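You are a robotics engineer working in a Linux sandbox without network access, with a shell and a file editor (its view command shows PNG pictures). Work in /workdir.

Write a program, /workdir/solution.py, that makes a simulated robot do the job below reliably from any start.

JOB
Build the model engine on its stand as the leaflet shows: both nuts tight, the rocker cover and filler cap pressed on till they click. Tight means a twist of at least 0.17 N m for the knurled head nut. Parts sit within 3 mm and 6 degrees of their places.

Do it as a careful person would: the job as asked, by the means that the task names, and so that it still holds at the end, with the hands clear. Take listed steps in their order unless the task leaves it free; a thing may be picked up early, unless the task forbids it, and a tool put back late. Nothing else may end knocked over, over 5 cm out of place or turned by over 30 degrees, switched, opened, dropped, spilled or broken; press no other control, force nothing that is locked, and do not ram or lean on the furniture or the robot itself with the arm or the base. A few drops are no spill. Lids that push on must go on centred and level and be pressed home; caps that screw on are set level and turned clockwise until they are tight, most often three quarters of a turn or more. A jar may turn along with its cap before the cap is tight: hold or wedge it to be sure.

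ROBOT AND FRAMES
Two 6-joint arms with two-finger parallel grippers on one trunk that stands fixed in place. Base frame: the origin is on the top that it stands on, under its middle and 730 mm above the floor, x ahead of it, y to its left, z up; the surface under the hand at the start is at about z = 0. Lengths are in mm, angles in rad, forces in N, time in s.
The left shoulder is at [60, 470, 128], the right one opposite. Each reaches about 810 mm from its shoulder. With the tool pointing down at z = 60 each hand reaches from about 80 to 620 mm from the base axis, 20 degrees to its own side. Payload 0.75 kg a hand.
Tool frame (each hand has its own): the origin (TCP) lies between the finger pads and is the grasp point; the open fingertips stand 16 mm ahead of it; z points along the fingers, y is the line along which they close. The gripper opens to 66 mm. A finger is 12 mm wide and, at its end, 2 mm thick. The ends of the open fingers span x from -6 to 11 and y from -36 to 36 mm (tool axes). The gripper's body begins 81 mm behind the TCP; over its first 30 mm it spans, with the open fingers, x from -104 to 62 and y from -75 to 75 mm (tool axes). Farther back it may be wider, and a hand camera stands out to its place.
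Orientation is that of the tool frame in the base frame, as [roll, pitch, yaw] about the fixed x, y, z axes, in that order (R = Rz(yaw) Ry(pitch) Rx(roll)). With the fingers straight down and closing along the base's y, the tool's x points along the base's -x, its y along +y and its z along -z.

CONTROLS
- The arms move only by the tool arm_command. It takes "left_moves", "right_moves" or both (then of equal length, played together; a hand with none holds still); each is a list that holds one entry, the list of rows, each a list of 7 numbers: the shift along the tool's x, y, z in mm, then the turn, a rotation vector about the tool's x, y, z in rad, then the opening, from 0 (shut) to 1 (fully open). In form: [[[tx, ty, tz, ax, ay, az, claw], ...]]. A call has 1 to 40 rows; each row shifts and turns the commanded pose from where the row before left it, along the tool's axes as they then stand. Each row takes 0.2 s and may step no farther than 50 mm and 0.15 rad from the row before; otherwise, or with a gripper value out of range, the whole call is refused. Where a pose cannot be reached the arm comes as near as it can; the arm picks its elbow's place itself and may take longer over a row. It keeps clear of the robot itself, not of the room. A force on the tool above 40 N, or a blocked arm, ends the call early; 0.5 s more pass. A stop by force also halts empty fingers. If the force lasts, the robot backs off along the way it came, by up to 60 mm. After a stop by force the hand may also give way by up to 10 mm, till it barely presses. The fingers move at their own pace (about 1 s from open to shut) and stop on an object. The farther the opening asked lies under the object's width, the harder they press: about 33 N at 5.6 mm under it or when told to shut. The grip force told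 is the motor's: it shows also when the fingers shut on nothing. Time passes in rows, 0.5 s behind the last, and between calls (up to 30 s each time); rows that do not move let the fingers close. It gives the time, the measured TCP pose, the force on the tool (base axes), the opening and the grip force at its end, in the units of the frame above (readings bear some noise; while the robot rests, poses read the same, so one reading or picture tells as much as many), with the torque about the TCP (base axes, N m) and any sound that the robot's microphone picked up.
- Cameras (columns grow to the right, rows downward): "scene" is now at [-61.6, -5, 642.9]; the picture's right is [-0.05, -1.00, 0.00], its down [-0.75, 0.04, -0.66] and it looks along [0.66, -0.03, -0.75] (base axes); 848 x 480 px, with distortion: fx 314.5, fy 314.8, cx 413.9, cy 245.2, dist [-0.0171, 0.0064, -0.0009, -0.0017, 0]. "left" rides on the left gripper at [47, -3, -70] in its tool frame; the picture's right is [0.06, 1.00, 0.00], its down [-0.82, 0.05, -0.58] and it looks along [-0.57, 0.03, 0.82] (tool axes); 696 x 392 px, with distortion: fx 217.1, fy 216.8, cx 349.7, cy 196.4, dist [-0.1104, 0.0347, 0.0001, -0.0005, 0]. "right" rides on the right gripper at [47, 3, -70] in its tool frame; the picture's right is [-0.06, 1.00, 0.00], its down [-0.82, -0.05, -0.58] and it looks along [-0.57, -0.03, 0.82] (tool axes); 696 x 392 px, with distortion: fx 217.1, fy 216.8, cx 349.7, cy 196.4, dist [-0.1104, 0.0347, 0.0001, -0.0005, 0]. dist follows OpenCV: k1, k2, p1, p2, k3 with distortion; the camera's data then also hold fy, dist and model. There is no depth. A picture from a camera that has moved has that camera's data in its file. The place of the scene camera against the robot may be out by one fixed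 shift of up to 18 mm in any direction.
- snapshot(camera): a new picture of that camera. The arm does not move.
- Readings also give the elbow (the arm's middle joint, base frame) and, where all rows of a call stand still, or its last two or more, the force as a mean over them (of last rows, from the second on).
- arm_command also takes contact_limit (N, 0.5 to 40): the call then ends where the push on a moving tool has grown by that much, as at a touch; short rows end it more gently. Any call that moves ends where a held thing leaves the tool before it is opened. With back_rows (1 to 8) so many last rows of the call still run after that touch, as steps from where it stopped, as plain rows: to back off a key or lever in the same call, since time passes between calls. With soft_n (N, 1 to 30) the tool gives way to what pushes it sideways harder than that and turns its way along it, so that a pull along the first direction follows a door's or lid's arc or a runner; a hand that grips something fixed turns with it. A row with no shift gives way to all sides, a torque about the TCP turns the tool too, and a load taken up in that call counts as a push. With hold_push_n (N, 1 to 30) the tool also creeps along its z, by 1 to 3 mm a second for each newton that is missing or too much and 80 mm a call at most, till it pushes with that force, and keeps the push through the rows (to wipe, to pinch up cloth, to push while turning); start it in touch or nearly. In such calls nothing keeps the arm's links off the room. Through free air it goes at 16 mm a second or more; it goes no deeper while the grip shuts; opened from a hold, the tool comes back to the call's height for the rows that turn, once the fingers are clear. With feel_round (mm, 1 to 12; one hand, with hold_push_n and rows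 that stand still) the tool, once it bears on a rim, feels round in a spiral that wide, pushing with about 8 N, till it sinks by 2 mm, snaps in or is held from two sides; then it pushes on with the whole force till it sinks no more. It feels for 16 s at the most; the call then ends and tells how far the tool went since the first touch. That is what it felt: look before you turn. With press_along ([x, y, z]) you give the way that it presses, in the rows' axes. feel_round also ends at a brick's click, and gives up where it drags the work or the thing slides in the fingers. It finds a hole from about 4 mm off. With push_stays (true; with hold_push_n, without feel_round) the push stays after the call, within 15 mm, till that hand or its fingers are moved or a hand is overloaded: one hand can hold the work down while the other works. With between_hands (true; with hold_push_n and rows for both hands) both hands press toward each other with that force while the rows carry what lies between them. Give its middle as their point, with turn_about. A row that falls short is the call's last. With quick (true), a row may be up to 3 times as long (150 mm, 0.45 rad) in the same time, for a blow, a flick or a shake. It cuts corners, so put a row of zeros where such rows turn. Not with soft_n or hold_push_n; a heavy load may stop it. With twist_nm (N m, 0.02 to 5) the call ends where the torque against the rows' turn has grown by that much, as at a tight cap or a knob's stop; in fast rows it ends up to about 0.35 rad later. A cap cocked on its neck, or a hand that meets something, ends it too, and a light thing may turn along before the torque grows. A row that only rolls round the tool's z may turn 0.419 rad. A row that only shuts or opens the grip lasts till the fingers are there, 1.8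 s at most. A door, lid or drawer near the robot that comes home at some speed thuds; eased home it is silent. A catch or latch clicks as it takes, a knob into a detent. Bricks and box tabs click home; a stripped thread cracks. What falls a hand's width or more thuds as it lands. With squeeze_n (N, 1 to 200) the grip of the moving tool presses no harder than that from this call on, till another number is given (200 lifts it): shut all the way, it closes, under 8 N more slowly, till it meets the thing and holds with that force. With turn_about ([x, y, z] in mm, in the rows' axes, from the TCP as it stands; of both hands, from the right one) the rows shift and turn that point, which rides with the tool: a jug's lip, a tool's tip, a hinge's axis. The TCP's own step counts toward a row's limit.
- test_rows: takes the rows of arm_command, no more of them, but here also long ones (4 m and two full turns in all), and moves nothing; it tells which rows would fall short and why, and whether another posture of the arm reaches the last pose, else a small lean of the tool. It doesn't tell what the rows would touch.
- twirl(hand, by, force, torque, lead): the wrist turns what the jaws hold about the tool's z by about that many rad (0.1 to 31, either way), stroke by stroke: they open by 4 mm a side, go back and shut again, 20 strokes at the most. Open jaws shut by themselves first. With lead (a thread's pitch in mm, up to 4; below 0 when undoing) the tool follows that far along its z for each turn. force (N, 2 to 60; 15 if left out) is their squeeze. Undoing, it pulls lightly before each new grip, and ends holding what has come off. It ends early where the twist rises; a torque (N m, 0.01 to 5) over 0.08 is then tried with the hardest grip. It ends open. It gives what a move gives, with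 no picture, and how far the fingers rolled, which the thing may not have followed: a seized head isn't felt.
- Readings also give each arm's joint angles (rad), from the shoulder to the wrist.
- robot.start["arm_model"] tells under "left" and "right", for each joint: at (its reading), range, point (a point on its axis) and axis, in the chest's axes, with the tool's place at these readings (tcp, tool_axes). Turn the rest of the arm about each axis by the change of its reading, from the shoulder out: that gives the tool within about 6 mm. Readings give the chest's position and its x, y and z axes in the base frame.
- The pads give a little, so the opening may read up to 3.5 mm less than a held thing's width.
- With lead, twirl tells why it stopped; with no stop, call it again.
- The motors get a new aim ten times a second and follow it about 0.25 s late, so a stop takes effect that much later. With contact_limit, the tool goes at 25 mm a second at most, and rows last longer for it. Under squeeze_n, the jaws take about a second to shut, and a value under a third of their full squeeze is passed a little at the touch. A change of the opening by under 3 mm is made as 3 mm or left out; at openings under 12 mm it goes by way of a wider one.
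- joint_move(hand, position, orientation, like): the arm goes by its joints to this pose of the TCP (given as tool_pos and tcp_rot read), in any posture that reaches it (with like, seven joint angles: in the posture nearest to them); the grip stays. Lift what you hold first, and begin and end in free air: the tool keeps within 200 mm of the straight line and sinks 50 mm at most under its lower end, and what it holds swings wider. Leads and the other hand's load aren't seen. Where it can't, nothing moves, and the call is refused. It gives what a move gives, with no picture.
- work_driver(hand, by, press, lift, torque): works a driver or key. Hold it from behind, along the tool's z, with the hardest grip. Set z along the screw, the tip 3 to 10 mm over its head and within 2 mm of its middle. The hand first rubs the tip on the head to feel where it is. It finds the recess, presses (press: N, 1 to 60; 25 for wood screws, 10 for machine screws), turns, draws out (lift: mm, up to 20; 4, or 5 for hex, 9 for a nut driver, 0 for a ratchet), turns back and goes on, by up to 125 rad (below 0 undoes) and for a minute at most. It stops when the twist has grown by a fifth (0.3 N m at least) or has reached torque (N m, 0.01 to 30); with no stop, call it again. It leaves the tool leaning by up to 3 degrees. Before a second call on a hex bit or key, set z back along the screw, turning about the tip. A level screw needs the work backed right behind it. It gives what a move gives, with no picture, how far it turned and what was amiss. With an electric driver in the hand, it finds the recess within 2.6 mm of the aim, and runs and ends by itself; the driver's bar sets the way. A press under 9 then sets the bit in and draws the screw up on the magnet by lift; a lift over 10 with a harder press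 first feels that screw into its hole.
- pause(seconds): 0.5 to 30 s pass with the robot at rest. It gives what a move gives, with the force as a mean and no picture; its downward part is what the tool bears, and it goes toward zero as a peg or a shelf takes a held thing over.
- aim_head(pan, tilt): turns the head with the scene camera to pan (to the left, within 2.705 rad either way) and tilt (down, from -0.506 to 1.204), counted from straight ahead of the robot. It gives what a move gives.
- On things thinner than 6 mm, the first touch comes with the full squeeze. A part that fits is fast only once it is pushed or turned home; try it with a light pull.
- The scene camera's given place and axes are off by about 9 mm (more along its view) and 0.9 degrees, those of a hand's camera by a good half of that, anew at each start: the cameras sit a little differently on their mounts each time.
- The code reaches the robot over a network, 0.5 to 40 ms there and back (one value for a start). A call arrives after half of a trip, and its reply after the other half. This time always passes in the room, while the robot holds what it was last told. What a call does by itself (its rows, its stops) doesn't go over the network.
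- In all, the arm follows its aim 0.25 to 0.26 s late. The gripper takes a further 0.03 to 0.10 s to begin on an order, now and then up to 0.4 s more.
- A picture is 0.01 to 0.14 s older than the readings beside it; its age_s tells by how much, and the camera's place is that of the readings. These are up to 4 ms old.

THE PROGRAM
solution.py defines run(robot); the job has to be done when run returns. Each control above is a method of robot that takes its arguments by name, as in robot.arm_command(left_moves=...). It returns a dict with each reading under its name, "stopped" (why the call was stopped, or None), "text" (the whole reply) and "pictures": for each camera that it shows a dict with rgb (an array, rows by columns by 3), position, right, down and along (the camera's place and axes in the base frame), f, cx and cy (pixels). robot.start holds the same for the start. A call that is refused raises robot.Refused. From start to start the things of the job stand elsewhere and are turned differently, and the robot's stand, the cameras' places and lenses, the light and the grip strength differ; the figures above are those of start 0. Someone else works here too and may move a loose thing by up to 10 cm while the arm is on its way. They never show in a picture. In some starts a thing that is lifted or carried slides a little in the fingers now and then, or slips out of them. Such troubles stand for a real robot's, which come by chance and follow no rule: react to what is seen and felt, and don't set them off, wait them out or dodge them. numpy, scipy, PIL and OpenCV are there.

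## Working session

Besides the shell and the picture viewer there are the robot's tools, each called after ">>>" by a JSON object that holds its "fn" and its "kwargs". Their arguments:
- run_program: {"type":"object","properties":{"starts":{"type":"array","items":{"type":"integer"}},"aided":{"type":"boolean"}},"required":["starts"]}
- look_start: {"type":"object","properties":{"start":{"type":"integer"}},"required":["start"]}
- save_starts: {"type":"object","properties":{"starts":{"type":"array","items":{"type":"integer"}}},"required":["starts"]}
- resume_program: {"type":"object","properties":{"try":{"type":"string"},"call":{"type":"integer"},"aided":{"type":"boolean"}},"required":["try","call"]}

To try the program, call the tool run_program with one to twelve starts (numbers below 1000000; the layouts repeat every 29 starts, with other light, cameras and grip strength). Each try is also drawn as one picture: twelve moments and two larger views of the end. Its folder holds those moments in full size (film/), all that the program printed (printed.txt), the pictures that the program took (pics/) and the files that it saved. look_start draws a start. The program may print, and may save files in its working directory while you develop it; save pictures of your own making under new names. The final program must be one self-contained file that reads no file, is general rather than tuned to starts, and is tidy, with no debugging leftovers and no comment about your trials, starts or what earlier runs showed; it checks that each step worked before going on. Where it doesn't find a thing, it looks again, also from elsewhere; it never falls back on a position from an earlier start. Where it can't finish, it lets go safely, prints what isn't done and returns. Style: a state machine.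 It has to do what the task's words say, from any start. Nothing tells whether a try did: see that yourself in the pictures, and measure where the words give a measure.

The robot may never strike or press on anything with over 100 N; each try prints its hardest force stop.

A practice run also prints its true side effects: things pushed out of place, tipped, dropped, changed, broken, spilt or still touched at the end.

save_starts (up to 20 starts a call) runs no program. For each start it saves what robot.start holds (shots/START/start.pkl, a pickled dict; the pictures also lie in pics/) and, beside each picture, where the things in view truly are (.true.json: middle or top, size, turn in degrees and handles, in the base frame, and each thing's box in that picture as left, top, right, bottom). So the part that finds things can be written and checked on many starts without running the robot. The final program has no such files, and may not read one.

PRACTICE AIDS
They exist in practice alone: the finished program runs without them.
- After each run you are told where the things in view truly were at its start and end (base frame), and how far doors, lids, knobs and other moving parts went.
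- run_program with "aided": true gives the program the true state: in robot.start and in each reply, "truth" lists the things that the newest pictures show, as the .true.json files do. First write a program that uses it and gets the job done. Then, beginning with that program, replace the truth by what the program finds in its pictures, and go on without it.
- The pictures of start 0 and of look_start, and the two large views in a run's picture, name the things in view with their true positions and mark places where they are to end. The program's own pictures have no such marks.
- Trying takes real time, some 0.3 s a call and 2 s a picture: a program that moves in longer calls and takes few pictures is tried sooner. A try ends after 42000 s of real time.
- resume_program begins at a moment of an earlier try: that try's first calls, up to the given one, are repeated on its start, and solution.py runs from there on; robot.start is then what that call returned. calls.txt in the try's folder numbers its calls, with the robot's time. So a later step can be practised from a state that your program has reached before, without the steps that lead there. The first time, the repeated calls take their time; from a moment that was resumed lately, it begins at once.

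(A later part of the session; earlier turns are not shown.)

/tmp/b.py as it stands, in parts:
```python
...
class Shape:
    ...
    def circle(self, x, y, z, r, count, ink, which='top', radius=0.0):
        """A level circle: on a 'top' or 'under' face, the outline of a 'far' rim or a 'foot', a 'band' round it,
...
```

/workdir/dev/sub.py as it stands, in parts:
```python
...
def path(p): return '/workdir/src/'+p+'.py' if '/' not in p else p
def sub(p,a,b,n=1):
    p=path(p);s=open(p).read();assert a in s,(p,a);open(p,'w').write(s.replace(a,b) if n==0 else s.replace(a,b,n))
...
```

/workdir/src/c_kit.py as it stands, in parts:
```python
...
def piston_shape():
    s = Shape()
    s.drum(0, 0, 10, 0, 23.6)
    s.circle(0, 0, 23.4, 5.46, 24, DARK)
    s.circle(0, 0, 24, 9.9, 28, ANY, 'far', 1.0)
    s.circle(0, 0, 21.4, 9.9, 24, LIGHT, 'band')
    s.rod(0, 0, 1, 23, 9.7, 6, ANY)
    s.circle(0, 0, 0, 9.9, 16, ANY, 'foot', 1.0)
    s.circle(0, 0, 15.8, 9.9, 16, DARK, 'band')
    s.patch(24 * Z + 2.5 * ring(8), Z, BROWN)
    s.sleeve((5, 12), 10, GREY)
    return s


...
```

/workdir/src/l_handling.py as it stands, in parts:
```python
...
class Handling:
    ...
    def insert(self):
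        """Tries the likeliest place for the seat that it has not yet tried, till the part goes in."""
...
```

```bash
cd /workdir; cat src/l_handling.py
```

```text
from k_scout import *
# ----------------------------------------------------------------------------
# Handling one part
# ----------------------------------------------------------------------------

SLID = spread(3, 6)
HARDEST = 33.0  # N: more than any push fit takes
TIGHT, TIGHT_ENOUGH = 0.25, 0.21  # N m: the 0.17 that are asked for, with margins for the reading


class Setback(Exception):
    """A step did not work out."""


class Handling:
    OFFSETS, MOST_TRIES = lattice(*[np.arange(-4, 4.1, 0.25)] * 2, [0]), 10

    def __init__(self, world, move, seat):
        self.world, self.move, self.arm, self.part, self.kind = world, move, move.arm, move.part, move.part.kind
        self.host, self.spot = world.named(self.kind.host or 'stand'), pose(seat)
        self.pinch, self.idle_twists = np.eye(4), [0.07]

    @property
    def seat(self):
        return self.host.world @ self.spot

    def jolted(self, by=0.7):
        """The stand is light, and any touch may have moved it."""
        self.world.stand.loosen(spread((by, by, 0.05), (0.05, 0.05, 0.4)))

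    def rise(self, by):
        here = self.arm.tool.world
        self.arm.go(lifted(self.arm, here, here[2, 3] + by), 12, 1)

    def grip_pose(self):
        tool = self.kind.most_like(self.part.world, self.move.start) @ self.move.grasp.tool
        tips = apply(tool, np.vstack([hand_points(self.kind.width), hand_points(opening_for(self.kind))]))
        return pose(max((self.world.floor_at(tips) + 1.5 - tips[:, 2]).max(), 0) * Z) @ tool

    def reach(self):
        """Brings the open hand over the part, and tells whether it still lies there."""
        arm, part = self.arm, self.part
        park(self.world, arm)
        arm.opening, planned = opening_for(self.kind), self.grip_pose()
        clear = max(self.kind.height - self.kind.lowest, 18)
        fly(self.world, arm, lifted(arm, pose((clear + 35) * Z) @ planned))
        leeway = ROLLED if self.kind.ways == ROUND else SHIFTED
        seen = self.world.look(arm, (part, leeway)).shows(part)
        if length((self.grip_pose() - planned)[:3, 3]) > 15:
            return False
        arm.go(lifted(arm, pose((clear + (8 if seen else 20)) * Z) @ self.grip_pose()), still=1)
        part.found = self.world.look(arm, (part, leeway)).shows(part)
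        return part.found and length((self.grip_pose() - planned)[:3, 3]) < 15

    def take(self):
        arm, part, kind = self.arm, self.part, self.kind
        arm.go(pose(8 * Z) @ self.grip_pose(), 10, 1)
        self.world.look(arm, (part, ROLLED / 2))
        goal = self.grip_pose()
        arm.go(goal, 4)
        miss = (arm.tool.world - goal)[:3, 3]
        for _ in range(4):
            if length(miss[:2]) > 1.8 or abs(miss[2]) > 2:
                miss = arm.settle(goal)
        ideal = inverse(goal) @ part.world
        arm.jaws(0, kind.squeeze)
        if not -4.5 < arm.width - kind.width < 2.5:
            arm.jaws(opening_for(kind))
            self.rise(40)
            part.found = False
            raise Setback(f'the fingers did not close on the {kind.name}')
        part.hand_to(arm.tool)
        self.pinch, arm.heard = inverse(part.local) @ pose(12 * Z), ''
        part.loosen(spread((0.7, 1.5, 0.5), (1, 1, 1.5)), self.pinch)
        part.oversize.loosen(0.5)
        part.pin(arm.tool, ideal, spread((50, 0.2, 50), (1, 90, 0.4)), self.pinch)
        self.world.look(arm, (part, spread(2, 4)))
        if kind is not STAND:
            self.rise(35)
            self.watch()

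    def watch(self, *others):
        """Sees whether the part is still in the hand, and how it sits there."""
        if self.arm.width < self.kind.width - 7:
            raise Setback(f'the {self.kind.name} slipped out of the fingers')
        self.part.loosen(spread((0.2, 0.03, 0.2), (0.1, 0.5, 0.05)), self.pinch)
        return self.world.look(self.arm, (self.part, SLID), *others)

    def sink(self, point, height, target, most=0, stride=12):
        """Takes a point of the tool down till a height has fallen to a target, and pushes harder where held back."""
        arm, down, force = self.arm, -self.seat[:3, 2], 0
        creep = arm.CREEP * unit((arm.tool.world[:3, 3] - arm.linkage.shoulder) * (1, 1, 0))
        while height() > target and force <= max(most, 2.5) and arm.force[2] < HARDEST and not self.clicked:
            before = height()
            step = np.clip(before - target + 2, 3, min(stride, 6) if force else stride)
            arm.push(pose(step * down - creep) @ arm.tool.world, force * down, point)
            print(f'      sink {step:.1f} F{force} -> {height():.1f}', self.miss()[0], arm.force)  # DEBUG
            if before - height() < 0.35 * step:
                force += 2.5 if force < 5 else 5
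            elif force < 5:
                force = 0
        return height()

    def lower(self, target, most=0, stride=12):
        return self.sink(self.part.local[:3, 3], self.height, target, most, stride)

    @property
    def clicked(self):
        return self.kind.clicks and 'snap' in self.arm.heard

    def release(self, parent, opening):
        self.part.hand_to(parent)
        self.arm.jaws(opening)

    def set_down(self):
        arm, part, move = self.arm, self.part, self.move
        goal = self.kind.most_like(move.goal, move.goal @ move.grasp.tool @ part.local)
        fly(self.world, arm, lifted(arm, pose(22 * Z) @ goal @ inverse(part.local)))
        self.watch()
        arm.go(pose(5 * Z) @ goal @ inverse(part.local), 6)
        self.sink(NIL, lambda: part.world[2, 3] - goal[2, 3], -1, stride=4)
        self.release(GROUND, opening_for(self.kind))
        lying, axis = tilt_of(goal) > 45 * DEG, part.world[:3, 2]
        settled = pose(NIL, rot(swing(axis, unit(axis * (1, 1, 0)) if lying else Z))) @ part.world
        settled[:3, 3] = *part.world[:2, 3], goal[2, 3] if lying else BOARD_TOP
        part.put(GROUND, settled, spread(0.4, 0.3))
        part.loosen(NUDGED, part.level)
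        self.rise(45)
        part.found = self.world.look(arm, (part, 2 * ROLLED)).shows(part)

    def drag(self):
        """Slides the stand along the board, as it is too heavy to lift."""
        arm, stand, force = self.arm, self.part, 3
        for _ in range(10):
            goal = self.move.goal @ inverse(stand.local)
            way = (goal - arm.tool.world)[:3, 3] * (1, 1, 0)
            if length(way) < 6 or force > 15:
                break
            arm.push(blend(arm.tool.world, goal, min(20 / length(way), 1)), force * unit(way), TIP * Z)
            print(f'      drag F{force}', way, (goal - arm.tool.world)[:3, 3], arm.force)  # DEBUG
            force += 3 * (length((goal - arm.tool.world)[:2, 3]) > length(way) - 4)
        self.release(GROUND, WIDEST)
        stand.loosen(spread((4, 4, 1), (0.7, 0.7, 2)))
        self.rise(60)
        stand.found = self.world.look(arm, (stand, SHIFTED)).shows(stand)

    def height(self):
        return (inverse(self.seat) @ self.part.world)[2, 3]

    def over_seat(self, height):
        """The tool's pose that holds the part at a height over its seat."""
        planned = self.move.goal @ self.move.grasp.tool @ self.part.local
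        return self.kind.most_like(self.seat, planned) @ pose(height * Z) @ inverse(self.part.local)

    def miss(self):
        """How far the part's underside is off to the side of its seat, and by how much it is turned."""
        ideal = self.kind.most_like(self.seat, self.part.world) @ pose(self.height() * Z)
        return (self.part.world - ideal)[:3, 3], rotvec(self.part.world[:3, :3] @ ideal[:3, :3].T)[2]

    def watch_seat(self):
        return self.watch((self.world.stand, NUDGED), (self.host, None))

    def sees_seat(self):
        return any(map(self.watch_seat().shows, (self.world.stand, self.host)))

    def carry(self):
        """Brings the part over its seat, and finds that with the hand's camera."""
        arm, world, depth = self.arm, self.world, self.kind.depth
        fly(world, arm, lifted(arm, self.over_seat(depth + 30)))
        if not self.sees_seat():
            if not any(world.look(eye, (world.stand, SHIFTED)).shows(world.stand) for eye in (None, arm)):
                raise Setback('the stand is not where it was')
            fly(world, arm, lifted(arm, self.over_seat(depth + 30)))
            self.watch_seat()
        if self.kind.spans_studs:
            for side in (-55, 55):
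                arm.go(lifted(arm, pose(side * self.seat[:3, 1]) @ self.over_seat(depth + 22)), still=1)
                self.watch_seat()
            arm.go(lifted(arm, self.over_seat(depth + 22)))
        arm.go(self.over_seat(depth + 12), 10, 1)
        self.watch_seat()
        if self.kind.spans_studs:
            world.look(None, (self.part, None))

    def align(self, offset):
        """Holds the part just over its seat, so far off to the side."""
        for attempt in range(6):
            self.arm.come_down(pose(offset) @ self.over_seat(self.kind.depth + 5))
            self.watch_seat()
            aside, twist = self.miss()
            print('   align', offset, aside, round(twist / DEG, 1), round(self.height() - self.kind.depth, 1))  # DEBUG
            if length(aside - offset) + 0.7 * self.kind.size * abs(twist) < 0.8 + 0.15 * attempt:
                break

    def learn_from_rim(self):
        """A part that has met the rim of its seat shows at what height it truly is."""
        self.watch_seat()
        print('   rim', round(self.height() - self.kind.depth, 1), self.miss()[0], end='')  # DEBUG
        if -2 < self.height() - self.kind.depth < 5:
            self.part.oversize.loosen()
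            relative = pose((self.kind.depth - self.height()) * Z) @ inverse(self.host.world) @ self.part.world
            self.part.pin(self.host, relative, spread((50, 50, 0.5), 90))
        print(' ->', round(self.height() - self.kind.depth, 1), self.miss()[0], round(100 * self.part.oversize.share, 1))  # DEBUG

    def thread(self, force):
        """Works the part down over the tips of the studs, and tells whether it is past their shoulders."""
        kind, past = self.kind, self.kind.depth - STUD_TIP - 5
        self.lower(kind.depth - 4.5, force, 5)
        self.watch_seat()
        for _ in range(9):
            print('   thread', round(self.height() - past - 5, 1), round(self.askew(), 1), self.miss()[0])  # DEBUG
            if not (kind.rest + 3 if kind.rest else past) < self.upper_end() < kind.depth - 3:
                break
            if self.askew() > 2.5:
                self.level()
            self.arm.wiggle(-4.5 * self.seat[:3, 2] - np.clip(self.miss()[0], -1.2, 1.2), self.part.local[:3, 3])
            self.watch_seat()
        return self.upper_end() < past

    def slide_in(self, force):
        """Lets the part down onto its seat and presses it home, and tells whether it went all the way."""
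        kind, play = self.kind, 12 if self.kind.spans_studs else 4.5
        started = self.thread(force) if kind.spans_studs else self.lower(kind.depth - 4, force) <= kind.depth - 4
        if kind.name == 'gasket' or not (started or kind.clicks):
            return started
        if kind.rest:
            self.lower(kind.rest + 1.5, kind.force + 5)
        elif length(self.miss()[0]) < play + 0.5 and (kind.clicks or 1.5 < self.lower(-3, 5) < 12):
            self.lower(-3, 40 if kind.clicks else 15 if kind.spans_studs else 25, 5)
        self.jolted(max(length(self.miss()[0]) / 2, 0.7))
        self.watch_seat()
        print('   end', round(self.height(), 1), self.miss()[0], round(self.askew(), 1))  # DEBUG
        if kind.clicks:
            return self.clicked
        return self.height() < kind.rest + 4 and length(self.miss()[0]) < play and self.askew() < 6

    def askew(self):
        """By how much the part's one end is higher than its middle."""
        return self.kind.size * abs((inverse(self.seat) @ self.part.world)[2, 0])

    def upper_end(self):
        return self.height() + self.askew()

    def level(self):
        """A part that is held back at one end tips in the fingers, and would jam on the studs."""
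        self.arm.push(pose(self.miss()[0] / 2) @ self.over_seat(self.upper_end() + 1))

    def back_out(self):
        if self.kind.spans_studs:
            self.level()
        self.rise(self.kind.depth + 10 - self.height())

    def leave_on_seat(self):
        kind, gasket = self.kind, self.world.named('gasket')
        self.release(self.host, kind.width + 8)
        self.part.seat_at(self.spot, spread((0.4, 0.4, 0.2 + kind.rest / 3), 0.4))
        if kind.name == 'head':
            gasket.seat_at(pose(gasket.kind.seats[0]), spread(0.4, 0.4))

    def insert(self):
        """Tries the likeliest place for the seat that it has not yet tried, till the part goes in."""
        chance = (1 + (length(self.OFFSETS) / 1.2) ** 2) ** -2
        for attempt in range(self.MOST_TRIES):
            self.align(self.OFFSETS[chance.argmax()])
            chance *= 1 - 0.85 * np.exp(-(length(self.OFFSETS - self.miss()[0]) / 1.1) ** 2)
            if self.slide_in(min(5 + 5 * attempt, self.kind.force)):
                return self.leave_on_seat()
            self.jolted()
            self.learn_from_rim()
            self.back_out()
            if not self.sees_seat():
                self.carry()
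        raise Setback(f'the {self.kind.name} would not go onto its seat')

    def in_place(self):
        """A gasket may still hang on the studs, as the head takes it down."""
        off = twist_of(inverse(self.spot) @ self.kind.most_like(self.part.local, self.spot))
        print('   seated', self.part.found, off * (1, 1, 1, 57, 57, 57))  # DEBUG
        if self.kind.name == 'gasket':
            return length(off[:2]) < 3 and off[2] < self.kind.depth - 8
        return length(off[:3]) < 4 and length(off[3:]) < 7 * DEG

    def look_at_seat(self):
        """Looks for the part on its seat, from other sides too where it is not seen in place."""
        world, part = self.world, self.part
        focus, eyes, seen = ((world.stand, NUDGED), (part, spread((2, 2, 4), 4))), [], False
        self.rise(45)
        self.jolted()
        view = world.look(self.arm, *focus)
        while view:
            print('   share', round(view.fits[part].share, 2))  # DEBUG
            seen |= view.shows(part)
            eyes.append(view.camera.world[:3, 3])
            if (seen and self.in_place()) or len(eyes) == 3:
                break
            view = visit(world, apply(part.world, part.kind.height * Z), *focus, lowest=60, unlike=eyes, subject=part)
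        return seen

    def write_off(self):
        """Gives up a part that has left the fingers as lost, unless it has come down on its seat."""
        part, kind = self.part, self.kind
        over_seat = self.move.mounts and length(self.miss()[0]) < 5
        if over_seat:
            part.hand_to(self.host)
            part.seat_at(self.spot, spread((0.7, 0.7, 1 + kind.rest / 2), 1))
        part.found = over_seat and self.look_at_seat()
        part.mounted = part.found and not kind.clicks
        if not part.mounted:
            part.hand_to(GROUND)

    def push_piston(self):
        """Pushes the piston down its bore with one fingertip, and tells whether it is down."""
        world, kind, bore = self.world, self.kind, self.spot[0, 3]
        self.rise(45)
        arm, axes, tip = piston_push(world, self.host.world @ pose((bore, 0, self.host.kind.height)))
        if not arm:
            raise Setback('no finger can reach into the bore')
        self.arm, arm.opening, self.spot = arm, WIDEST, pose((bore, 0, BORES[bore]))

        def over(height):
            return pose(apply(self.host.world, (bore, 0, self.host.kind.height + height)) - axes @ tip, axes)

        park(world, arm)
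        fly(world, arm, lifted(arm, over(kind.rest + 30)))
        world.look(arm, (world.stand, NUDGED), (self.host, None))
        for _ in range(4):
            arm.come_down(goal := over(kind.rest + 3))
            if length((arm.tool.world - goal)[:2, 3]) < 1.3:
                break
        self.jolted()
        self.part.seat_at(self.spot, spread((0.4, 0.4, 1.5), 0.4))
        return self.sink(tip, lambda: apply(inverse(self.seat) @ arm.tool.world, tip)[2] - kind.height, 1.2, 20) < 3

    def round_nut(self, higher=0):
        heading = bearing((inverse(self.seat) @ self.arm.tool.world)[:3, 1]) - np.pi / 2
        return pose(higher * Z) @ over_nut(self.seat, heading)

    def face_nut(self):
        """Brings the hand that reaches it best upright over the nut."""
        self.rise(25)
        self.arm = min(self.world.arms, key=lambda arm: turning_strain(arm, self.seat) - 0.3 * (arm is self.arm))
        self.arm.opening = opening_for(self.kind)
        park(self.world, self.arm)
        fly(self.world, self.arm, lifted(self.arm, pose(25 * Z) @ over_nut(self.seat, outward(self.arm, self.seat))))

    def clear_roll(self, first):
        """The first angle of the last joint at which the open fingers pass beside the valve gear."""
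        closing = bearing((inverse(self.seat) @ self.arm.tool.world)[:3, 1]) + self.arm.motors[5]
        return next(roll for roll in first + np.arange(0, np.pi, 0.05) if abs(np.sin(closing - roll)) > 0.75)

    def take_nut(self, first, squeeze):
        """Turns the open hand back well above the valve gear, lowers it round the nut and closes it."""
        arm = self.arm
        for higher in (14, 18, 22):
            arm.go(self.round_nut(higher), 6)
            if free := (arm.tool.world - self.round_nut())[2, 3] > 8:
                break
        arm.opening = opening_for(self.kind)
        if not free or arm.roll(self.clear_roll(first)):
            raise Setback('the hand did not come free of the nut')
        self.jolted()
        self.part.loosen(spread((0, 0, 0.6), 0))
        self.world.look(arm, (self.world.stand, NUDGED), (self.part, None))
        for attempt in range(8):
            miss = arm.settle(self.round_nut())
            print('      nut miss', miss, self.part.local[:3, 3], arm.force[2])  # DEBUG
            if length(miss[:2]) < 1.3 + 0.2 * attempt and -3.5 < miss[2] < 1.7 + 0.12 * attempt:
                break
        else:
            raise Setback('the fingers did not get round the nut')
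        arm.jaws(0, squeeze)
        if arm.width < self.kind.width - 6:
            raise Setback('the fingers did not close on the nut')

    def stroke(self, slowly):
        """Runs the nut down by most of a turn in a light grip, and tells whether it met resistance."""
        self.take_nut(-2.8, 8)
        stopped = self.arm.roll(2.8, 0.17 if slowly else 0.41, twist_nm=0.07)
        print('   stroke', round(self.arm.motors[5], 2), self.arm.moment[2], self.arm.width, (inverse(self.seat) @ self.arm.tool.world)[:3, 3])  # DEBUG
        if not stopped:
            self.idle_twists.append(self.arm.moment[2])
        self.arm.jaws(self.kind.width + 8)
        return bool(stopped) or self.idle_twists[-1] > np.median(self.idle_twists) + 0.08

    def tighten(self):
        """Turns the nut in small steps in the hardest grip, and tells whether it got tight."""
        self.take_nut(-2.4, 200)
        arm, twists, last = self.arm, [0.0], self.arm.aim[5] + 2.5
        arm.push(arm.tool.world, -8 * self.seat[:3, 2], TIP * Z)
        while arm.aim[5] < last and np.mean(twists[-2:]) < TIGHT and arm.width > self.kind.width - 6:
            if arm.roll(arm.aim[5] + np.clip(TIGHT - twists[-1], 0.04, 0.2 if twists[1:] else 0.1)):
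                break
            twists.append(float(arm.moment[2] - np.median(self.idle_twists)))
            if twists[-1] > TIGHT / 2:
                last = min(last, arm.aim[5] + 0.9)
        print('   tighten', np.round(twists, 2).tolist())  # DEBUG
        arm.jaws(self.kind.width + 8)
        return np.mean(sorted(twists)[-2:]) >= TIGHT_ENOUGH
```

```bash
cd /workdir; cat src/m_job.py; cat dev/stub.sh dev/brief.sh dev/lg.sh dev/t_lie.py; cat dev/x_job.py
```

```text
from l_handling import *
# ----------------------------------------------------------------------------
# The job, as a state machine: each state does one thing and names the next
# ----------------------------------------------------------------------------


class Job:
    MOST_SETBACKS, MOST_MOVES, MOST_PLACES, MOST_STROKES = 5, 10, 45, 16

    def __init__(self, robot):
        self.robot, self.world = robot, World(robot)
        self.scout = Scout(self.world)
        self.steps = [(kind, seat) for kind in KINDS for seat in kind.seats]
        self.handling, self.trouble = None, ''
        self.setbacks = self.moves = self.drags = self.strokes = 0

    def run(self, state):
        while state:
            try:
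                state = state()
            except (Setback, Stopped, self.robot.Refused) as trouble:
                print('Setback:', trouble)
                self.trouble, self.setbacks = str(trouble), self.setbacks + 1
                if state == self.finish:
                    break
                state = self.recover if self.setbacks <= self.MOST_SETBACKS else self.finish
        if self.steps:
            print(f'Given up ({self.trouble}). Not done:', ', '.join(kind.name for kind, _ in self.steps))
        else:
            print('The engine is built.')

    def give_up(self, trouble):
        self.trouble = trouble
        return self.finish

    def survey(self):
        for arm in self.world.arms:
            arm.take_aim(arm.linkage.angles(PARKED[arm.side]))
        for pan in (0.0, 0.25, -0.25):
            self.scout.survey(pan)
            if self.world.stand.found and self.world.named('radiator').found:
                break
        return self.calibrate if self.world.stand.found else self.give_up('the stand was not found')

    def calibrate(self):
        for arm in self.world.arms:
            if not arm.calibrated:
                park(self.world, arm)
                if self.scout.calibrate(arm) < 4:
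                    raise Setback(f'the {arm.side} camera did not see the parts')
                arm.calibrated = True
        return self.search

    def search(self):
        if self.scout.missing(large=True):
            park(self.world)
            self.scout.survey(0.15 * (self.setbacks % 3 - 1))
        if not self.world.stand.found:
            raise Setback('the stand was not found')
        self.scout.search(self.MOST_PLACES)
        if not self.loose_parts():
            raise Setback(f'no {self.steps[0][0].name} was found')
        return self.choose

    def loose_parts(self):
        return [part for part in self.world.present() if part.kind is self.steps[0][0] and not part.mounted]

    def choose(self):
        if not self.steps:
            return self.finish
        world, (kind, seat), self.handling = self.world, self.steps[0], None
        if not self.loose_parts() or not world.stand.found:
            return self.search
        self.moves += 1
        if self.moves > self.MOST_MOVES:
            return self.give_up(f'the {kind.name} could not be brought to its place')
        move = StandPlanner(world).next_move(0.8 + 0.1 * self.drags) if kind is KINDS[0] else Move()
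        if not move.arm:
            place = world.named(kind.host).world @ pose(seat)
            for part in sorted(self.loose_parts(), key=lambda part: (round(tilt_of(part.world)), part.middle[0])):
                move = Planner(world, part, place).next_move()
                if move.arm:
                    break
            else:
                for part in self.loose_parts():
                    part.found = False
                raise Setback(f'the {kind.name} is out of reach')
        self.handling, self.strokes = Handling(world, move, seat), 0
        return self.pick

    def pick(self):
        handling = self.handling
        if not handling.reach():
            return self.choose if handling.part.found else self.search
        handling.take()
        if handling.kind is STAND:
            return self.drag
        return self.insert if handling.move.mounts else self.set_down

    def drag(self):
        self.drags += 1
        self.handling.drag()
        return self.choose

    def set_down(self):
        self.handling.set_down()
        return self.choose if self.handling.part.found else self.search

    def insert(self):
        self.handling.carry()
        self.handling.insert()
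        return self.fasten()

    def fasten(self):
        return {'piston': self.push, 'nut': self.screw}.get(self.handling.kind.name, self.check)

    def push(self):
        if not self.handling.push_piston():
            raise Setback('the piston stuck in its bore')
        return self.check

    def screw(self):
        self.strokes += 1
        if self.strokes == 1:
            self.handling.face_nut()
        if self.strokes > self.MOST_STROKES:
            return self.give_up('the nut did not get tight')
        return self.tighten if self.handling.stroke(slowly=self.strokes > 5) or self.strokes > 9 else self.screw

    def tighten(self):
        return self.check if self.handling.tighten() else self.screw

    def check(self):
        """Sees that the part sits in its place; one that went home but does not show is sought on the table."""
        handling, part = self.handling, self.handling.part
        if not handling.look_at_seat():
            part.found = False
            self.scout.search(5)
            if not part.mounted:
                raise Setback(f'the {part.name} fell off its seat')
            print(f'The {part.name} was felt to go home and is not on the table, but does not show on its seat.')
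        elif not handling.in_place():
            part.hand_to(GROUND)
            part.mounted = False
            raise Setback(f'the {part.name} is not home')
        part.found = True
        self.steps.pop(0)
        self.handling, self.setbacks, self.moves = None, 0, 0
        return self.choose

    def recover(self):
        """Frees the hands after a setback, and takes the job up again where it stands."""
        if not all(arm.calibrated for arm in self.world.arms):
            return self.calibrate if self.world.stand.found else self.survey
        handling = self.handling
        if handling is None:
            return self.search
        arm, part = handling.arm, handling.part
        arm.read(self.robot.pause(seconds=1.0))
        if part.held and part.kind is not STAND and arm.width > part.kind.width - 7:
            handling.rise(15)
            return self.insert if handling.move.mounts else self.set_down
        arm.jaws(max(arm.opening, part.kind.width + 8))
        if part.held:
            handling.write_off()
        if part.mounted:
            return self.fasten()
        handling.rise(30)
        return self.choose if part.found else self.search

    def finish(self):
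        """Puts down what is still in a hand, and takes the hands clear."""
        handling = self.handling
        if handling and handling.part.held and handling.kind is STAND:
            handling.release(GROUND, WIDEST)
        elif handling and handling.part.held:
            handling.move = replace(handling.move, goal=handling.move.start)
            handling.set_down()
        if self.world.board.found:
            park(self.world)


def run(robot):
    job = Job(robot)
    job.run(job.survey)
#!/bin/bash
# stub.sh [RUN CALL] ; env STOP='expr using job,name'
{ echo "import sys; sys.path[:0]=['/workdir/dev']"; echo "import harness,x_job"
[ -n "$STOP" ] && echo "x_job.STOP[0]=lambda job,name: $STOP"
if [ -n "$1" ]; then echo "def run(robot): harness.main(robot,x_job.body,resume=('$1',$2))"; else echo "def run(robot): harness.main(robot,x_job.body)"; fi; } > /workdir/solution.py
#!/bin/bash
# brief.sh RUN : one line per part
python3 - "$1" <<'P'
import sys,re
L=open(f'/workdir/runs/{sys.argv[1]}/log.txt').read().split('\n');out=[];cur='';ns=0
def flush():
    global cur
    if cur: out.append(cur)
    cur=''
for l in L:
    l=re.sub(r' +',' ',l).replace('[ ','[')
    m=re.match(r'== \[(\d+)\] t=(\d+) real=\d+ (\w+) ?(.*?)( me .*)?$',l)
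    if m:
        n,t,s,k=m.group(1,2,3,4)
        if s=='PICK': flush();cur=f'[{n}] {k.strip()[-7:]}'
        elif s in('SEARCH','RECOVER','DRAG','SET_DOWN','FINISH','REVIEW'): cur+=f' {s}[{n},t{t}]'
        elif s=='SCREW': cur+='.'
        continue
    if l.startswith(' move'): m=re.search(r'(left|right) cost (\S+) mounts (\w+) lean (\[.*?\])',l);cur+=f' {m[1][0]}{m[2]} {m[4].replace(" ","")} '
    elif l.startswith(' align'): cur+='a'
    elif l.startswith(' thread'): cur+=' t'+'/'.join(l.split()[1:3])
    elif l.startswith(' rim'): cur+=' RIM'+l.split()[1]+' '
    elif l.startswith(' end'): cur+=l.replace(' 0. ]',']').replace(' -0. ]',']')
    elif l.startswith(' share'): cur+=' |'+l[7:]
    elif l.startswith(' seated'):
        v=[abs(float(x)) for x in l[l.index('[')+1:-1].split()]
        if max(v)>1.5 and not cur.endswith(l[l.index('['):]): cur+=l[l.index('['):]
    elif 'nut miss' in l: cur+=','
    elif l.startswith(' tighten'): cur+=' T'+''.join(l.split()[-4:])
    elif l.startswith(' inspect'): cur+='i'
    elif l.startswith(' ADOPT'): cur+='+'
    elif l.startswith('Setback'): cur+=' !!'+l[9:70]
    elif 'heard' in l: cur+=' '+re.search(r"'heard': '(.*?)'",l)[1].upper()
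    elif 'stopped in' in l: cur+=' STOP'+l.split()[0]+l.split(':')[1][:22]
    elif l.startswith(('END','Traceback','Given','STOPPED','The eng')) or 'Error' in l: flush();out.append(l)
flush();print('\n'.join(out))
P
#!/bin/bash
# lg.sh RUN FROMCALL [TOCALL] [v]: log lines between calls (without look lines unless v)
awk -v a=$2 -v b=${3:-99999} -v v=$4 'match($0,/\[[0-9]+\]/){n=substr($0,RSTART+1,RLENGTH-2)+0} n>=a&&n<=b&&(v!=""||$0!~/\] look/)' /workdir/runs/$1/log.txt | sed 's/\.0,/,/g; s/\.0\]/]/g; s/  */ /g' | cut -c1-175
# t_lie.py RUN CK kindname calls... : re-judge recorded views offline and draw zoomed overlays
from t_plan import *
def views(run,ck,calls):
    R=Run(run);job=load(run,ck);w=job.world;V={v[0]:v for v in R.views};out=[]
    for n in calls:
        a=[a for a in w.arms if a.side==V[n][1]][0];d=R.pic(n);a.width=[c for c in R.calls if c[0]<n and a.side+'_width' in c[3]][-1][3][a.side+'_width']
        a.stands_at(camera_pose(d)@inverse(a.mount));v=View(w,a.camera,d);v.track(w.board);f=Finder(v);out.append(f)
    return R,job,out
def draw(f,g,z=5,half=30):
    o=Outline(f.picture,g.kind.shape_at(g.world),f.into@g.world,());fit=Fit(f.picture,g.kind.shape_at(g.world),f.into@g.world,np.diag(spread(1.5,1)**2),f.into@g.world,(),(3,2,1.5))
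    uv=f.picture.project(apply(f.into,g.middle));a=crop({'rgb':f.picture.rgb.astype('u1')},uv,half,z);a=cv2.normalize(a,None,0,255,cv2.NORM_MINMAX);b=a.copy()
    for p,h in zip((fit.outline.pixels-uv+half)*z,fit.hits): cv2.circle(b,(int(p[0]*16),int(p[1]*16)),18,(0,255,0) if h>.5 else (255,0,255),-1,cv2.LINE_AA,4)
    cv2.putText(b,f'{fit.share:.2f}',(2,14),0,.5,(0,255,255));return a,b
if __name__=='__main__':
    run,ck,name,*calls=sys.argv[1:];R,job,F=views(run,int(ck),list(map(int,calls)));k=[k for k in KINDS if name in k.name][0]
    t=[t for t in R.by[int(calls[0])][4] if name in t['name'] and t['tilt']>45][0];G=[]
    for f in F:
        sp=min((s for _,s in f.spots(20)),key=lambda s:length(s-t['centre']));g=ranked(f.sight([k],sp))[:5];G+=g;print([(round(tilt_of(x.world)/DEG),round(bearing(x.world[:3,2])/DEG),round(float(x.merit),2)) for x in g])
    G=ranked([agreed(F,g) for g in G]);print('ALL',[(round(tilt_of(x.world)/DEG),round(bearing(x.world[:3,2])/DEG),round(float(x.merit),2)) for x in G[:8]])
    I=[draw(f,f.judge(G[0],3),*((5,30) if k.height<40 else (2.5,60))) for f in F];grid([i[0] for i in I]+[i[1] for i in I],len(I))
from harness import *
from m_job import *
import harness,m_job
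from mech import tname,tpose
def truth(p):
    r=REC[0];c=p.middle;ts=[t for t in r.truth if tname(t['name'])==p.name]
    me=f"me {apply(p.world,(-8*(p.name=='stand'),3.5*(p.name=='head'),p.kind.height/2))} z{p.world[2,3]:.1f} y{bearing(p.world[:3,0])/DEG:.1f} T{tilt_of(p.world)/DEG:.1f}"
    if not ts: return me
    t=min(ts,key=lambda t:length(t['centre']-c));return me+f" | true {t['centre']} {t['foot_top_z']} y{t['yaw']} T{t['tilt']}"
_look=World.look
def look(s,arm,*focus):
    v=_look(s,arm,*focus);print(f'  [{REC[0].n}] look {arm.side[0] if arm else "s"}',fits(v));return v
World.look=look
_adopt=Scout.adopt
def adopt(s,v,b):
    p=_adopt(s,v,b);print(f'  ADOPT {p.name} {b.merit:.2f}',p.found,truth(p));return p
Scout.adopt=adopt
_insp=Scout.inspect
def inspect(s,place): print('  inspect',place.place);return _insp(s,place)
Scout.inspect=inspect
STOP=[None]
def wrapped(name):
    f=getattr(Job,name)
    def g(s):
        r=REC[0];h=s.handling
        if r.calls and r.calls[-1][1] in('snapshot','arm_command','pause','test_rows'): checkpoint((s,name))
        print(f'== [{r.n}] t={r.clock:.0f} real={time.time()-r.t0:.0f} {name.upper()}',s.steps[0][0].name if s.steps else '',truth(h.part) if h else '')
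        if name=='pick': m=h.move;print(f'   move {h.part.name} {m.arm.side} cost {m.cost:.1f} mounts {m.mounts} lean {[round(180-tilt_of(e@m.grasp.tool)/DEG) for e in (m.start,m.goal)]} goal {m.goal[:3,3]} T{tilt_of(m.goal)/DEG:.0f}')
        if STOP[0] and STOP[0](s,name): print('STOPPED BY TEST');return None
        return f(s)
    g.__name__=name;setattr(Job,name,g)
for n in 'survey calibrate search choose pick drag set_down insert push screw tighten check recover finish review'.split():
    if hasattr(Job,n): wrapped(n)
def relink(job):
    K={k.name:k for k in KINDS+[STAND,BOARD,LEAFLET]};w=job.world
    for p in w.parts+[w.stand,w.board,w.leaflet]: p.kind=K[p.name]
    for m in w.belief.members:
        if isinstance(getattr(m,'parent',None),Ground): m.parent=GROUND
    al=[(k,s) for k in KINDS for s in k.seats];job.steps=al[len(al)-len(job.steps):]
    if job.handling: job.handling.kind=job.handling.part.kind
    fresh=Job.__new__(Job)
    for k,v in getattr(Job,'DEV_DEFAULTS',{}).items(): job.__dict__.setdefault(k,v)
def body(robot,obj):
    job,name=obj or (Job(robot),'survey')
    if obj: relink(job)
    job.run(getattr(job,name))
    print('LEFT',[k.name for k,_ in job.steps],job.trouble,file=sys.__stdout__)
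```

```bash
cd /workdir; cat dev/sub.py; cat dev/t_plan.py; cat dev/ov.py; dev/brief.sh 037_start122; dev/lg.sh 037_start122 540 680 v | head -90
```

```text
import re
def path(p): return '/workdir/src/'+p+'.py' if '/' not in p else p
def sub(p,a,b,n=1):
    p=path(p);s=open(p).read();assert a in s,(p,a);open(p,'w').write(s.replace(a,b) if n==0 else s.replace(a,b,n))
def redef(p,name,new,nth=0):
    """replace a def/class (by name) with new text ('' deletes)"""
    p=path(p);L=open(p).read().split('\n');i=[i for i,l in enumerate(L) if re.match(rf'\s*(def|class) {name}\b',l)][nth];ind=len(L[i])-len(L[i].lstrip());j=i+1
    while j<len(L) and (not L[j].strip() or len(L[j])-len(L[j].lstrip())>ind): j+=1
    if new:
        while not L[j-1].strip(): j-=1
    L[i:j]=new.strip('\n').split('\n') if new else [];open(p,'w').write('\n'.join(L).rstrip('\n')+'\n')
from col import *
from m_job import *
import json
def may_go(s,T):
    W=apply(T,hand_points(66))-s.linkage.shoulder*Y;W[:,1]=abs(W[:,1])
    return min(length(np.maximum(W-(114,40,43),0)).min()-59.6,np.hypot(np.maximum(length(W[:,:2]-(38,0))-52,0),np.maximum(W[:,2]-128,0)).min()-12)>4
Arm.may_go=may_go
def load(run,n):
    import x_job
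    job,name=pickle.load(open(f'/workdir/runs/{run}/ck/{n}.pkl','rb'));x_job.relink(job);return job
def true_world(s):
    st=pickle.load(open(f'shots/{s}/start.pkl','rb'));T={}
    class F: start=st
    for c in('scene','left','right'):
        try: T.update({(t['name'],tuple(t['centre'])):t for t in json.load(open(f'shots/{s}/pics/000_{c}.true.json'))['things']})
        except FileNotFoundError: pass
    w=World(F)
    for a in w.arms: a.stands_at(PARKED[a.side])
    g=tpose([t for t in T.values() if tname(t['name'])=='gasket'][0]);w.board.local=pose(g[:3,3]*(1,1,0),g[:3,:3])@spin(90*DEG)@pose((-30,-212,0));w.leaflet.put(w.board,pose((178,0,0)),spread(1,1))
    for t in T.values():
        k=tname(t['name'])
        if not k: continue
        p=next(p for p in [w.stand]+w.parts if p.name==k and not p.found);P=tpose(t)
        if t['tilt']>(.5 if k=='stand' else 3):
            out,_=w.edge_near(np.array(t['centre']));A=rot(t['tilt']*DEG*cross(Z,out))@rot(t['yaw']*DEG*Z);P=pose(t['centre'],A)@pose(-p.kind.height/2*Z)
        p.put(GROUND,P,spread(1,1));p.found=True
    return w
if __name__=='__main__':
  for r in sys.argv[1:]:
    w=true_world(r);o=[]
    for i in range(4):
        t0=time.time();m=StandPlanner(w).next_move(.8+.1*sum("stand" in x for x in o))
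        if not m.arm: break
        o.append(f'MOVE {m.part.name} {time.time()-t0:.0f}s {m.arm.side} {m.cost:.1f} {(m.goal-m.start)[:2,3]} {twist_of(inverse(m.start)@m.goal)[5]/DEG:.0f}');m.part.local=m.goal
    for k in KINDS:
        for seat in k.seats:
            ps=sorted([p for p in w.parts if p.kind is k and p.found and not p.mounted],key=lambda part: (round(tilt_of(part.world)), part.middle[0]))
            p=(ps or [p for p in w.parts if p.kind is k and not p.mounted])[0];S=w.named(k.host).world@pose(seat);d=[]
            for i in range(4*bool(ps)):
                T0=tilt_of(p.world)/DEG;m=Planner(w,p,S).next_move()
                if not m.arm: d.append('NO');break
                if not m.mounts or m.cost>2.9 or i: d.append(f'T{T0:.0f}'*int(T0>3)+f'{m.arm.side[0]}{m.cost:.1f}/'+','.join(str(round(180-tilt_of(e@m.grasp.tool)/DEG)) for e in (m.start,m.goal)[m.mounts:]))
                if m.mounts: break
                p.local=m.goal if tilt_of(m.goal)>.7 else pose((*m.goal[:2,3],9))@spin(bearing(m.goal[:3,0]))
            if d: o.append(k.name[-5:]+':'+'>'.join(d))
            p.put(w.named(k.host),pose(seat),spread(1,1));p.mounted=p.found=True
            if k.name=='piston':
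                a,ax,tip=piston_push(w,S@pose(25*Z))
                if not a or ax[2,2]>-.99: o.append('push'+('12' if a else 'NO'))
    print(r,*o,flush=True)
# usage: ov.py run [-z zoom] [-c cols] [-p partname] [-n] calls...
import sys,pickle,glob,cv2,numpy as np,argparse
sys.path.insert(0,'/workdir/dev')
from plot import grid
ap=argparse.ArgumentParser();ap.add_argument('run');ap.add_argument('calls',nargs='+');ap.add_argument('-z',type=float,default=1);ap.add_argument('-c',type=int,default=2);ap.add_argument('-p');ap.add_argument('-n',action='store_true');ap.add_argument('-s',type=int,default=400);a=ap.parse_args()
from runs import Run;R=Run(a.run);V={v[0]:v for v in R.views};ims=[];ns=[]
for c in a.calls: ns+=[n for n in V if int(c.split('-')[0])<=n<=int(c.split('-')[-1])]
for n in ns:
    _,cam,fs=V[n][:3];im=cv2.imread(R.files[n]);im=(255*(im/255.)**.75).astype(np.uint8);z=a.z;o=np.zeros(2);size=(int(696*z),int(392*z))
    if cam=='scene': o=np.array([76,44.])
    if a.p:
        f=[f for f in fs if a.p in f[0]];size=(a.s,a.s);o=((f[0][1].min(0)+f[0][1].max(0))/2 if f else np.array([348,150]))-a.s/2/z
    im=cv2.warpAffine(im,np.array([[z,0,-o[0]*z],[0,z,-o[1]*z]],float),size,flags=cv2.INTER_CUBIC if z>1 else cv2.INTER_AREA)
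    for f in ([] if a.n else fs):
        for p,h in zip((f[1]-o)*z,f[2] if f[2] is not None else np.ones(len(f[1]))): cv2.circle(im,(int(p[0]*16),int(p[1]*16)),12 if z<=1 else 18,((0,255,0) if f[6] is not False else (0,255,255)) if h>.5 else (255,0,255),-1,cv2.LINE_AA,4)
    if cam!='scene': im=cv2.rotate(im,cv2.ROTATE_180)
    cv2.putText(im,str(n),(4,16),0,.6,(0,255,255),2);ims.append(im)
grid(ims,min(a.c,len(ims)))
++++++ SEARCH[27,t58]i+i+i+i+i+i+ii+i+i+i+iiiiiiiiiiiiii+
[129] adiator r4.3 [10,10]  DRAG[139,t308]
[145] adiator l2.9 [40,40] aa end 0.3 [4.6 -0.6] 1.5 RIM-10.1 aa end 0.4 [4.5 -0.7] 1.5 RIM-9.8 aaa end -1.9 [0.9 1.6] 3.6 |0.9
[201]  filter l1.8 [10,10] a end 0.2 [0.5 -0.7] 0.1 |0.71
[233] block l2.4 [30,30] aaa t4.7/0.6 t0.4/1.2 t-1.6/2.0 t-3.8/2.5 t-5.2/3.3 t-2.6/0.4 t-4.8/1.1 t-7.2/1.5 end 0.5 [1.4 -0.9] 1.4 |0.88
[306] piston l1.8 [20,20] aa RIM0.6 aaaaaa end 14.6 [0.3 -0.1] 0.1 |0.84[0.1 -0.4 1.8 0.2 0. 0. ]
[359] piston l1.3 [10,10] aaaa end 15.7 [0. -0. -0.] 0.1 |0.97
[425] piston l4.3 [45,45]  SET_DOWN[436,t617]
[449] piston l1.1 [10,10] aaaaaa end 16.0 [-0. -0.3] 0.1 |0.94
[519] piston l5.6 [31,46]  SET_DOWN[533,t689]
[551] piston l1.3 [11,10]  SEARCH[555,t704]i+
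[646] piston l9.7 [45,45]  SEARCH[650,t720]i+
[743] piston l9.6 [45,45]  SEARCH[747,t747]i+
[838] piston l9.6 [45,45]  SEARCH[842,t765]i+
[933] piston l9.6 [45,45]  SEARCH[937,t783]i+
[1028] piston l9.6 [45,45]  SEARCH[1032,t809]i+
[1123] piston l9.6 [45,45]  SEARCH[1127,t835]i+
[1213] piston l9.6 [45,45]  SEARCH[1217,t849]i+
[1305] piston l9.6 [45,45]  SEARCH[1309,t872]iiiiiiiiiiiiiiiiiiiiiiii+ FINISH[1394,t1072]
Given up (the piston could not be brought to its place). Not done: piston, gasket, head, nut, nut, rocker cover, filler cap, exhaust stack, air cleaner
END 1395 1076.9 1497 106
 [541] look l piston:75,0.41,2.9 gasket:82,0.92,0.9
== [541] t=700 real=1093 CHOOSE piston me [355.1 282.4 16.1] z4.1 y135.1 T0.9 | true [355, 280, 21] [9, 33] y-180.0 T180
== [551] t=700 real=1095 PICK piston me [355.1 282.4 16.1] z4.1 y135.1 T0.9 | true [355, 280, 21] [9, 33] y-180.0 T180
 move piston left cost 1.3 mounts True lean [11, 10] goal [270.3 -43.4 84.9] T0
 [553] look l piston:77,0.36,2.0! gasket:22,0.94,0.6
 [555] look l piston:74,0.38,2.3! gasket:16,0.96,0.5
== [555] t=704 real=1099 SEARCH piston me [355.1 282.4 16.1] z4.1 y135.1 T0.9 | true [355, 280, 21] [9, 33] y-180.0 T180
 [557] look s board:305,0.85,0.3 stand:208,0.74,0.8 diator:80,0.90,0.5 block:212,0.77,0.9 gasket:224,0.90,0.3 head:302,0.85,0.2 cover:120,0.69,0.3
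 inspect [354.5 280.8 13.9]
 [559] look l board:70,0.53,0.5 gasket:129,0.91,0.2
 sight [('piston', 180, 0.51), ('piston', 90, 0.33), ('piston', 90, 0.29), ('piston', 90, 0.19)]
 [561] look l board:43,0.89,0.3 gasket:25,0.97,0.7
 sight [('piston', 180, 0.5), ('piston', 90, 0.16), ('piston', 90, 0.16), ('piston', 90, 0.15)]
 ADOPT piston 0.50 True me [355.7 281.3 20.5] z32.5 y178.8 T180.0 | true [355, 280, 21] [9, 33] y-180.0 T180
== [561] t=714 real=1110 CHOOSE piston me [355.7 281.3 20.5] z32.5 y178.8 T180.0 | true [355, 280, 21] [9, 33] y-180.0 T180
== [646] t=714 real=1119 PICK piston me [355.7 281.3 20.5] z32.5 y178.8 T180.0 | true [355, 280, 21] [9, 33] y-180.0 T180
 move piston left cost 9.7 mounts False lean [45, 45] goal [264.2 185.8 18.9] T90
 [648] look l piston:43,0.47,3.7 gasket:171,0.91,5.0
 [650] look l piston:46,0.39,3.1! gasket:124,0.94,1.5
== [650] t=720 real=1124 SEARCH piston me [355.9 280.6 21. ] z33.0 y178.8 T180.0 | true [355, 280, 21] [9, 33] y-180.0 T180
 [652] look s board:305,0.85,0.2 stand:215,0.75,0.6 diator:80,0.89,0.2 block:211,0.77,0.6 gasket:224,0.90,0.5 head:302,0.85,0.2 cover:120,0.71,0.2
 inspect [354.7 278.7 13.8]
 [654] look l board:75,0.52,0.4 gasket:141,0.87,1.3
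 sight [('piston', 90, 0.4), ('piston', 180, 0.33), ('piston', 90, 0.31), ('piston', 90, 0.23)]
 [656] look l board:58,0.88,0.6 gasket:177,0.92,0.6
 sight [('piston', 90, 0.25), ('piston', 180, 0.23), ('piston', 90, 0.23), ('piston', 90, 0.21)]
 [658] look l board:46,0.91,0.8 gasket:66,0.97,0.6
 sight [('piston', 180, 0.5), ('piston', 90, 0.14), ('piston', 90, 0.12), ('piston', 90, 0.12)]
 ADOPT piston 0.50 True me [355.7 281.4 20.5] z32.5 y-179.7 T180.0 | true [355, 280, 21] [9, 33] y-180.0 T180
== [658] t=741 real=1142 CHOOSE piston me [355.7 281.4 20.5] z32.5 y-179.7 T180.0 | true [355, 280, 21] [9, 33] y-180.0 T180
```

```bash
cd /workdir; cat > /tmp/e.py <<'E'
import sys; sys.path.insert(0,'/workdir/dev')
from sub import *
sub('c_kit',"    s.circle(0, 0, 0, 9.9, 16, ANY, 'foot', 1.0)\n    s.circle(0, 0, 15.8","    s.circle(0, 0, 0, 9.9, 16, ANY, 'foot', 1.0)\n    s.circle(0, 0, 0, 9.5, 32, LIGHT, 'under')\n    s.circle(0, 0, 15.8")
E
python3 /tmp/e.py; ls runs/037_start122/ck | sort -n | tr '\n' ' ' | cut -c1-400; OMP_NUM_THREADS=1 python3 dev/t_lie.py 037_start122 555 piston 559 561 648 650 654 656 658
```

```text
4.pkl 27.pkl 129.pkl 139.pkl 145.pkl 157.pkl 199.pkl 201.pkl 212.pkl 225.pkl 227.pkl 233.pkl 244.pkl 295.pkl 297.pkl 306.pkl 317.pkl 348.pkl 357.pkl 359.pkl 373.pkl 394.pkl 406.pkl 408.pkl 425.pkl 436.pkl 444.pkl 449.pkl 460.pkl 481.pkl 490.pkl 492.pkl 519.pkl 533.pkl 541.pkl 551.pkl 555.pkl 561.pkl 646.pkl 650.pkl 658.pkl 743.pkl 747.pkl 753.pkl 838.pkl 842.pkl 848.pkl 933.pkl 937.pkl 945.pkl 102
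[(180, 0, 0.58), (90, 148, 0.22)]
[(180, 0, 0.48), (90, -70, 0.23)]
[(180, 0, 0.53), (90, -20, 0.19), (90, 68, 0.18), (90, 163, 0.16), (90, 127, 0.15)]
[(180, 0, 0.39), (90, 102, 0.15), (90, 148, 0.14), (90, 47, 0.14), (90, 8, 0.12)]
[(180, 0, 0.51), (90, 154, 0.25), (90, 172, 0.21)]
[(180, 0, 0.45), (90, 24, 0.29), (90, 10, 0.28), (90, 108, 0.14), (90, 99, 0.14)]
[(180, 0, 0.55), (90, -107, 0.23), (90, -91, 0.18), (90, 174, 0.12)]
ALL [(180, 0, 0.51), (180, 0, 0.51), (180, 0, 0.5), (180, 0, 0.5), (180, 0, 0.5), (180, 0, 0.5), (180, 0, 0.5), (90, 95, 0.12)]
```

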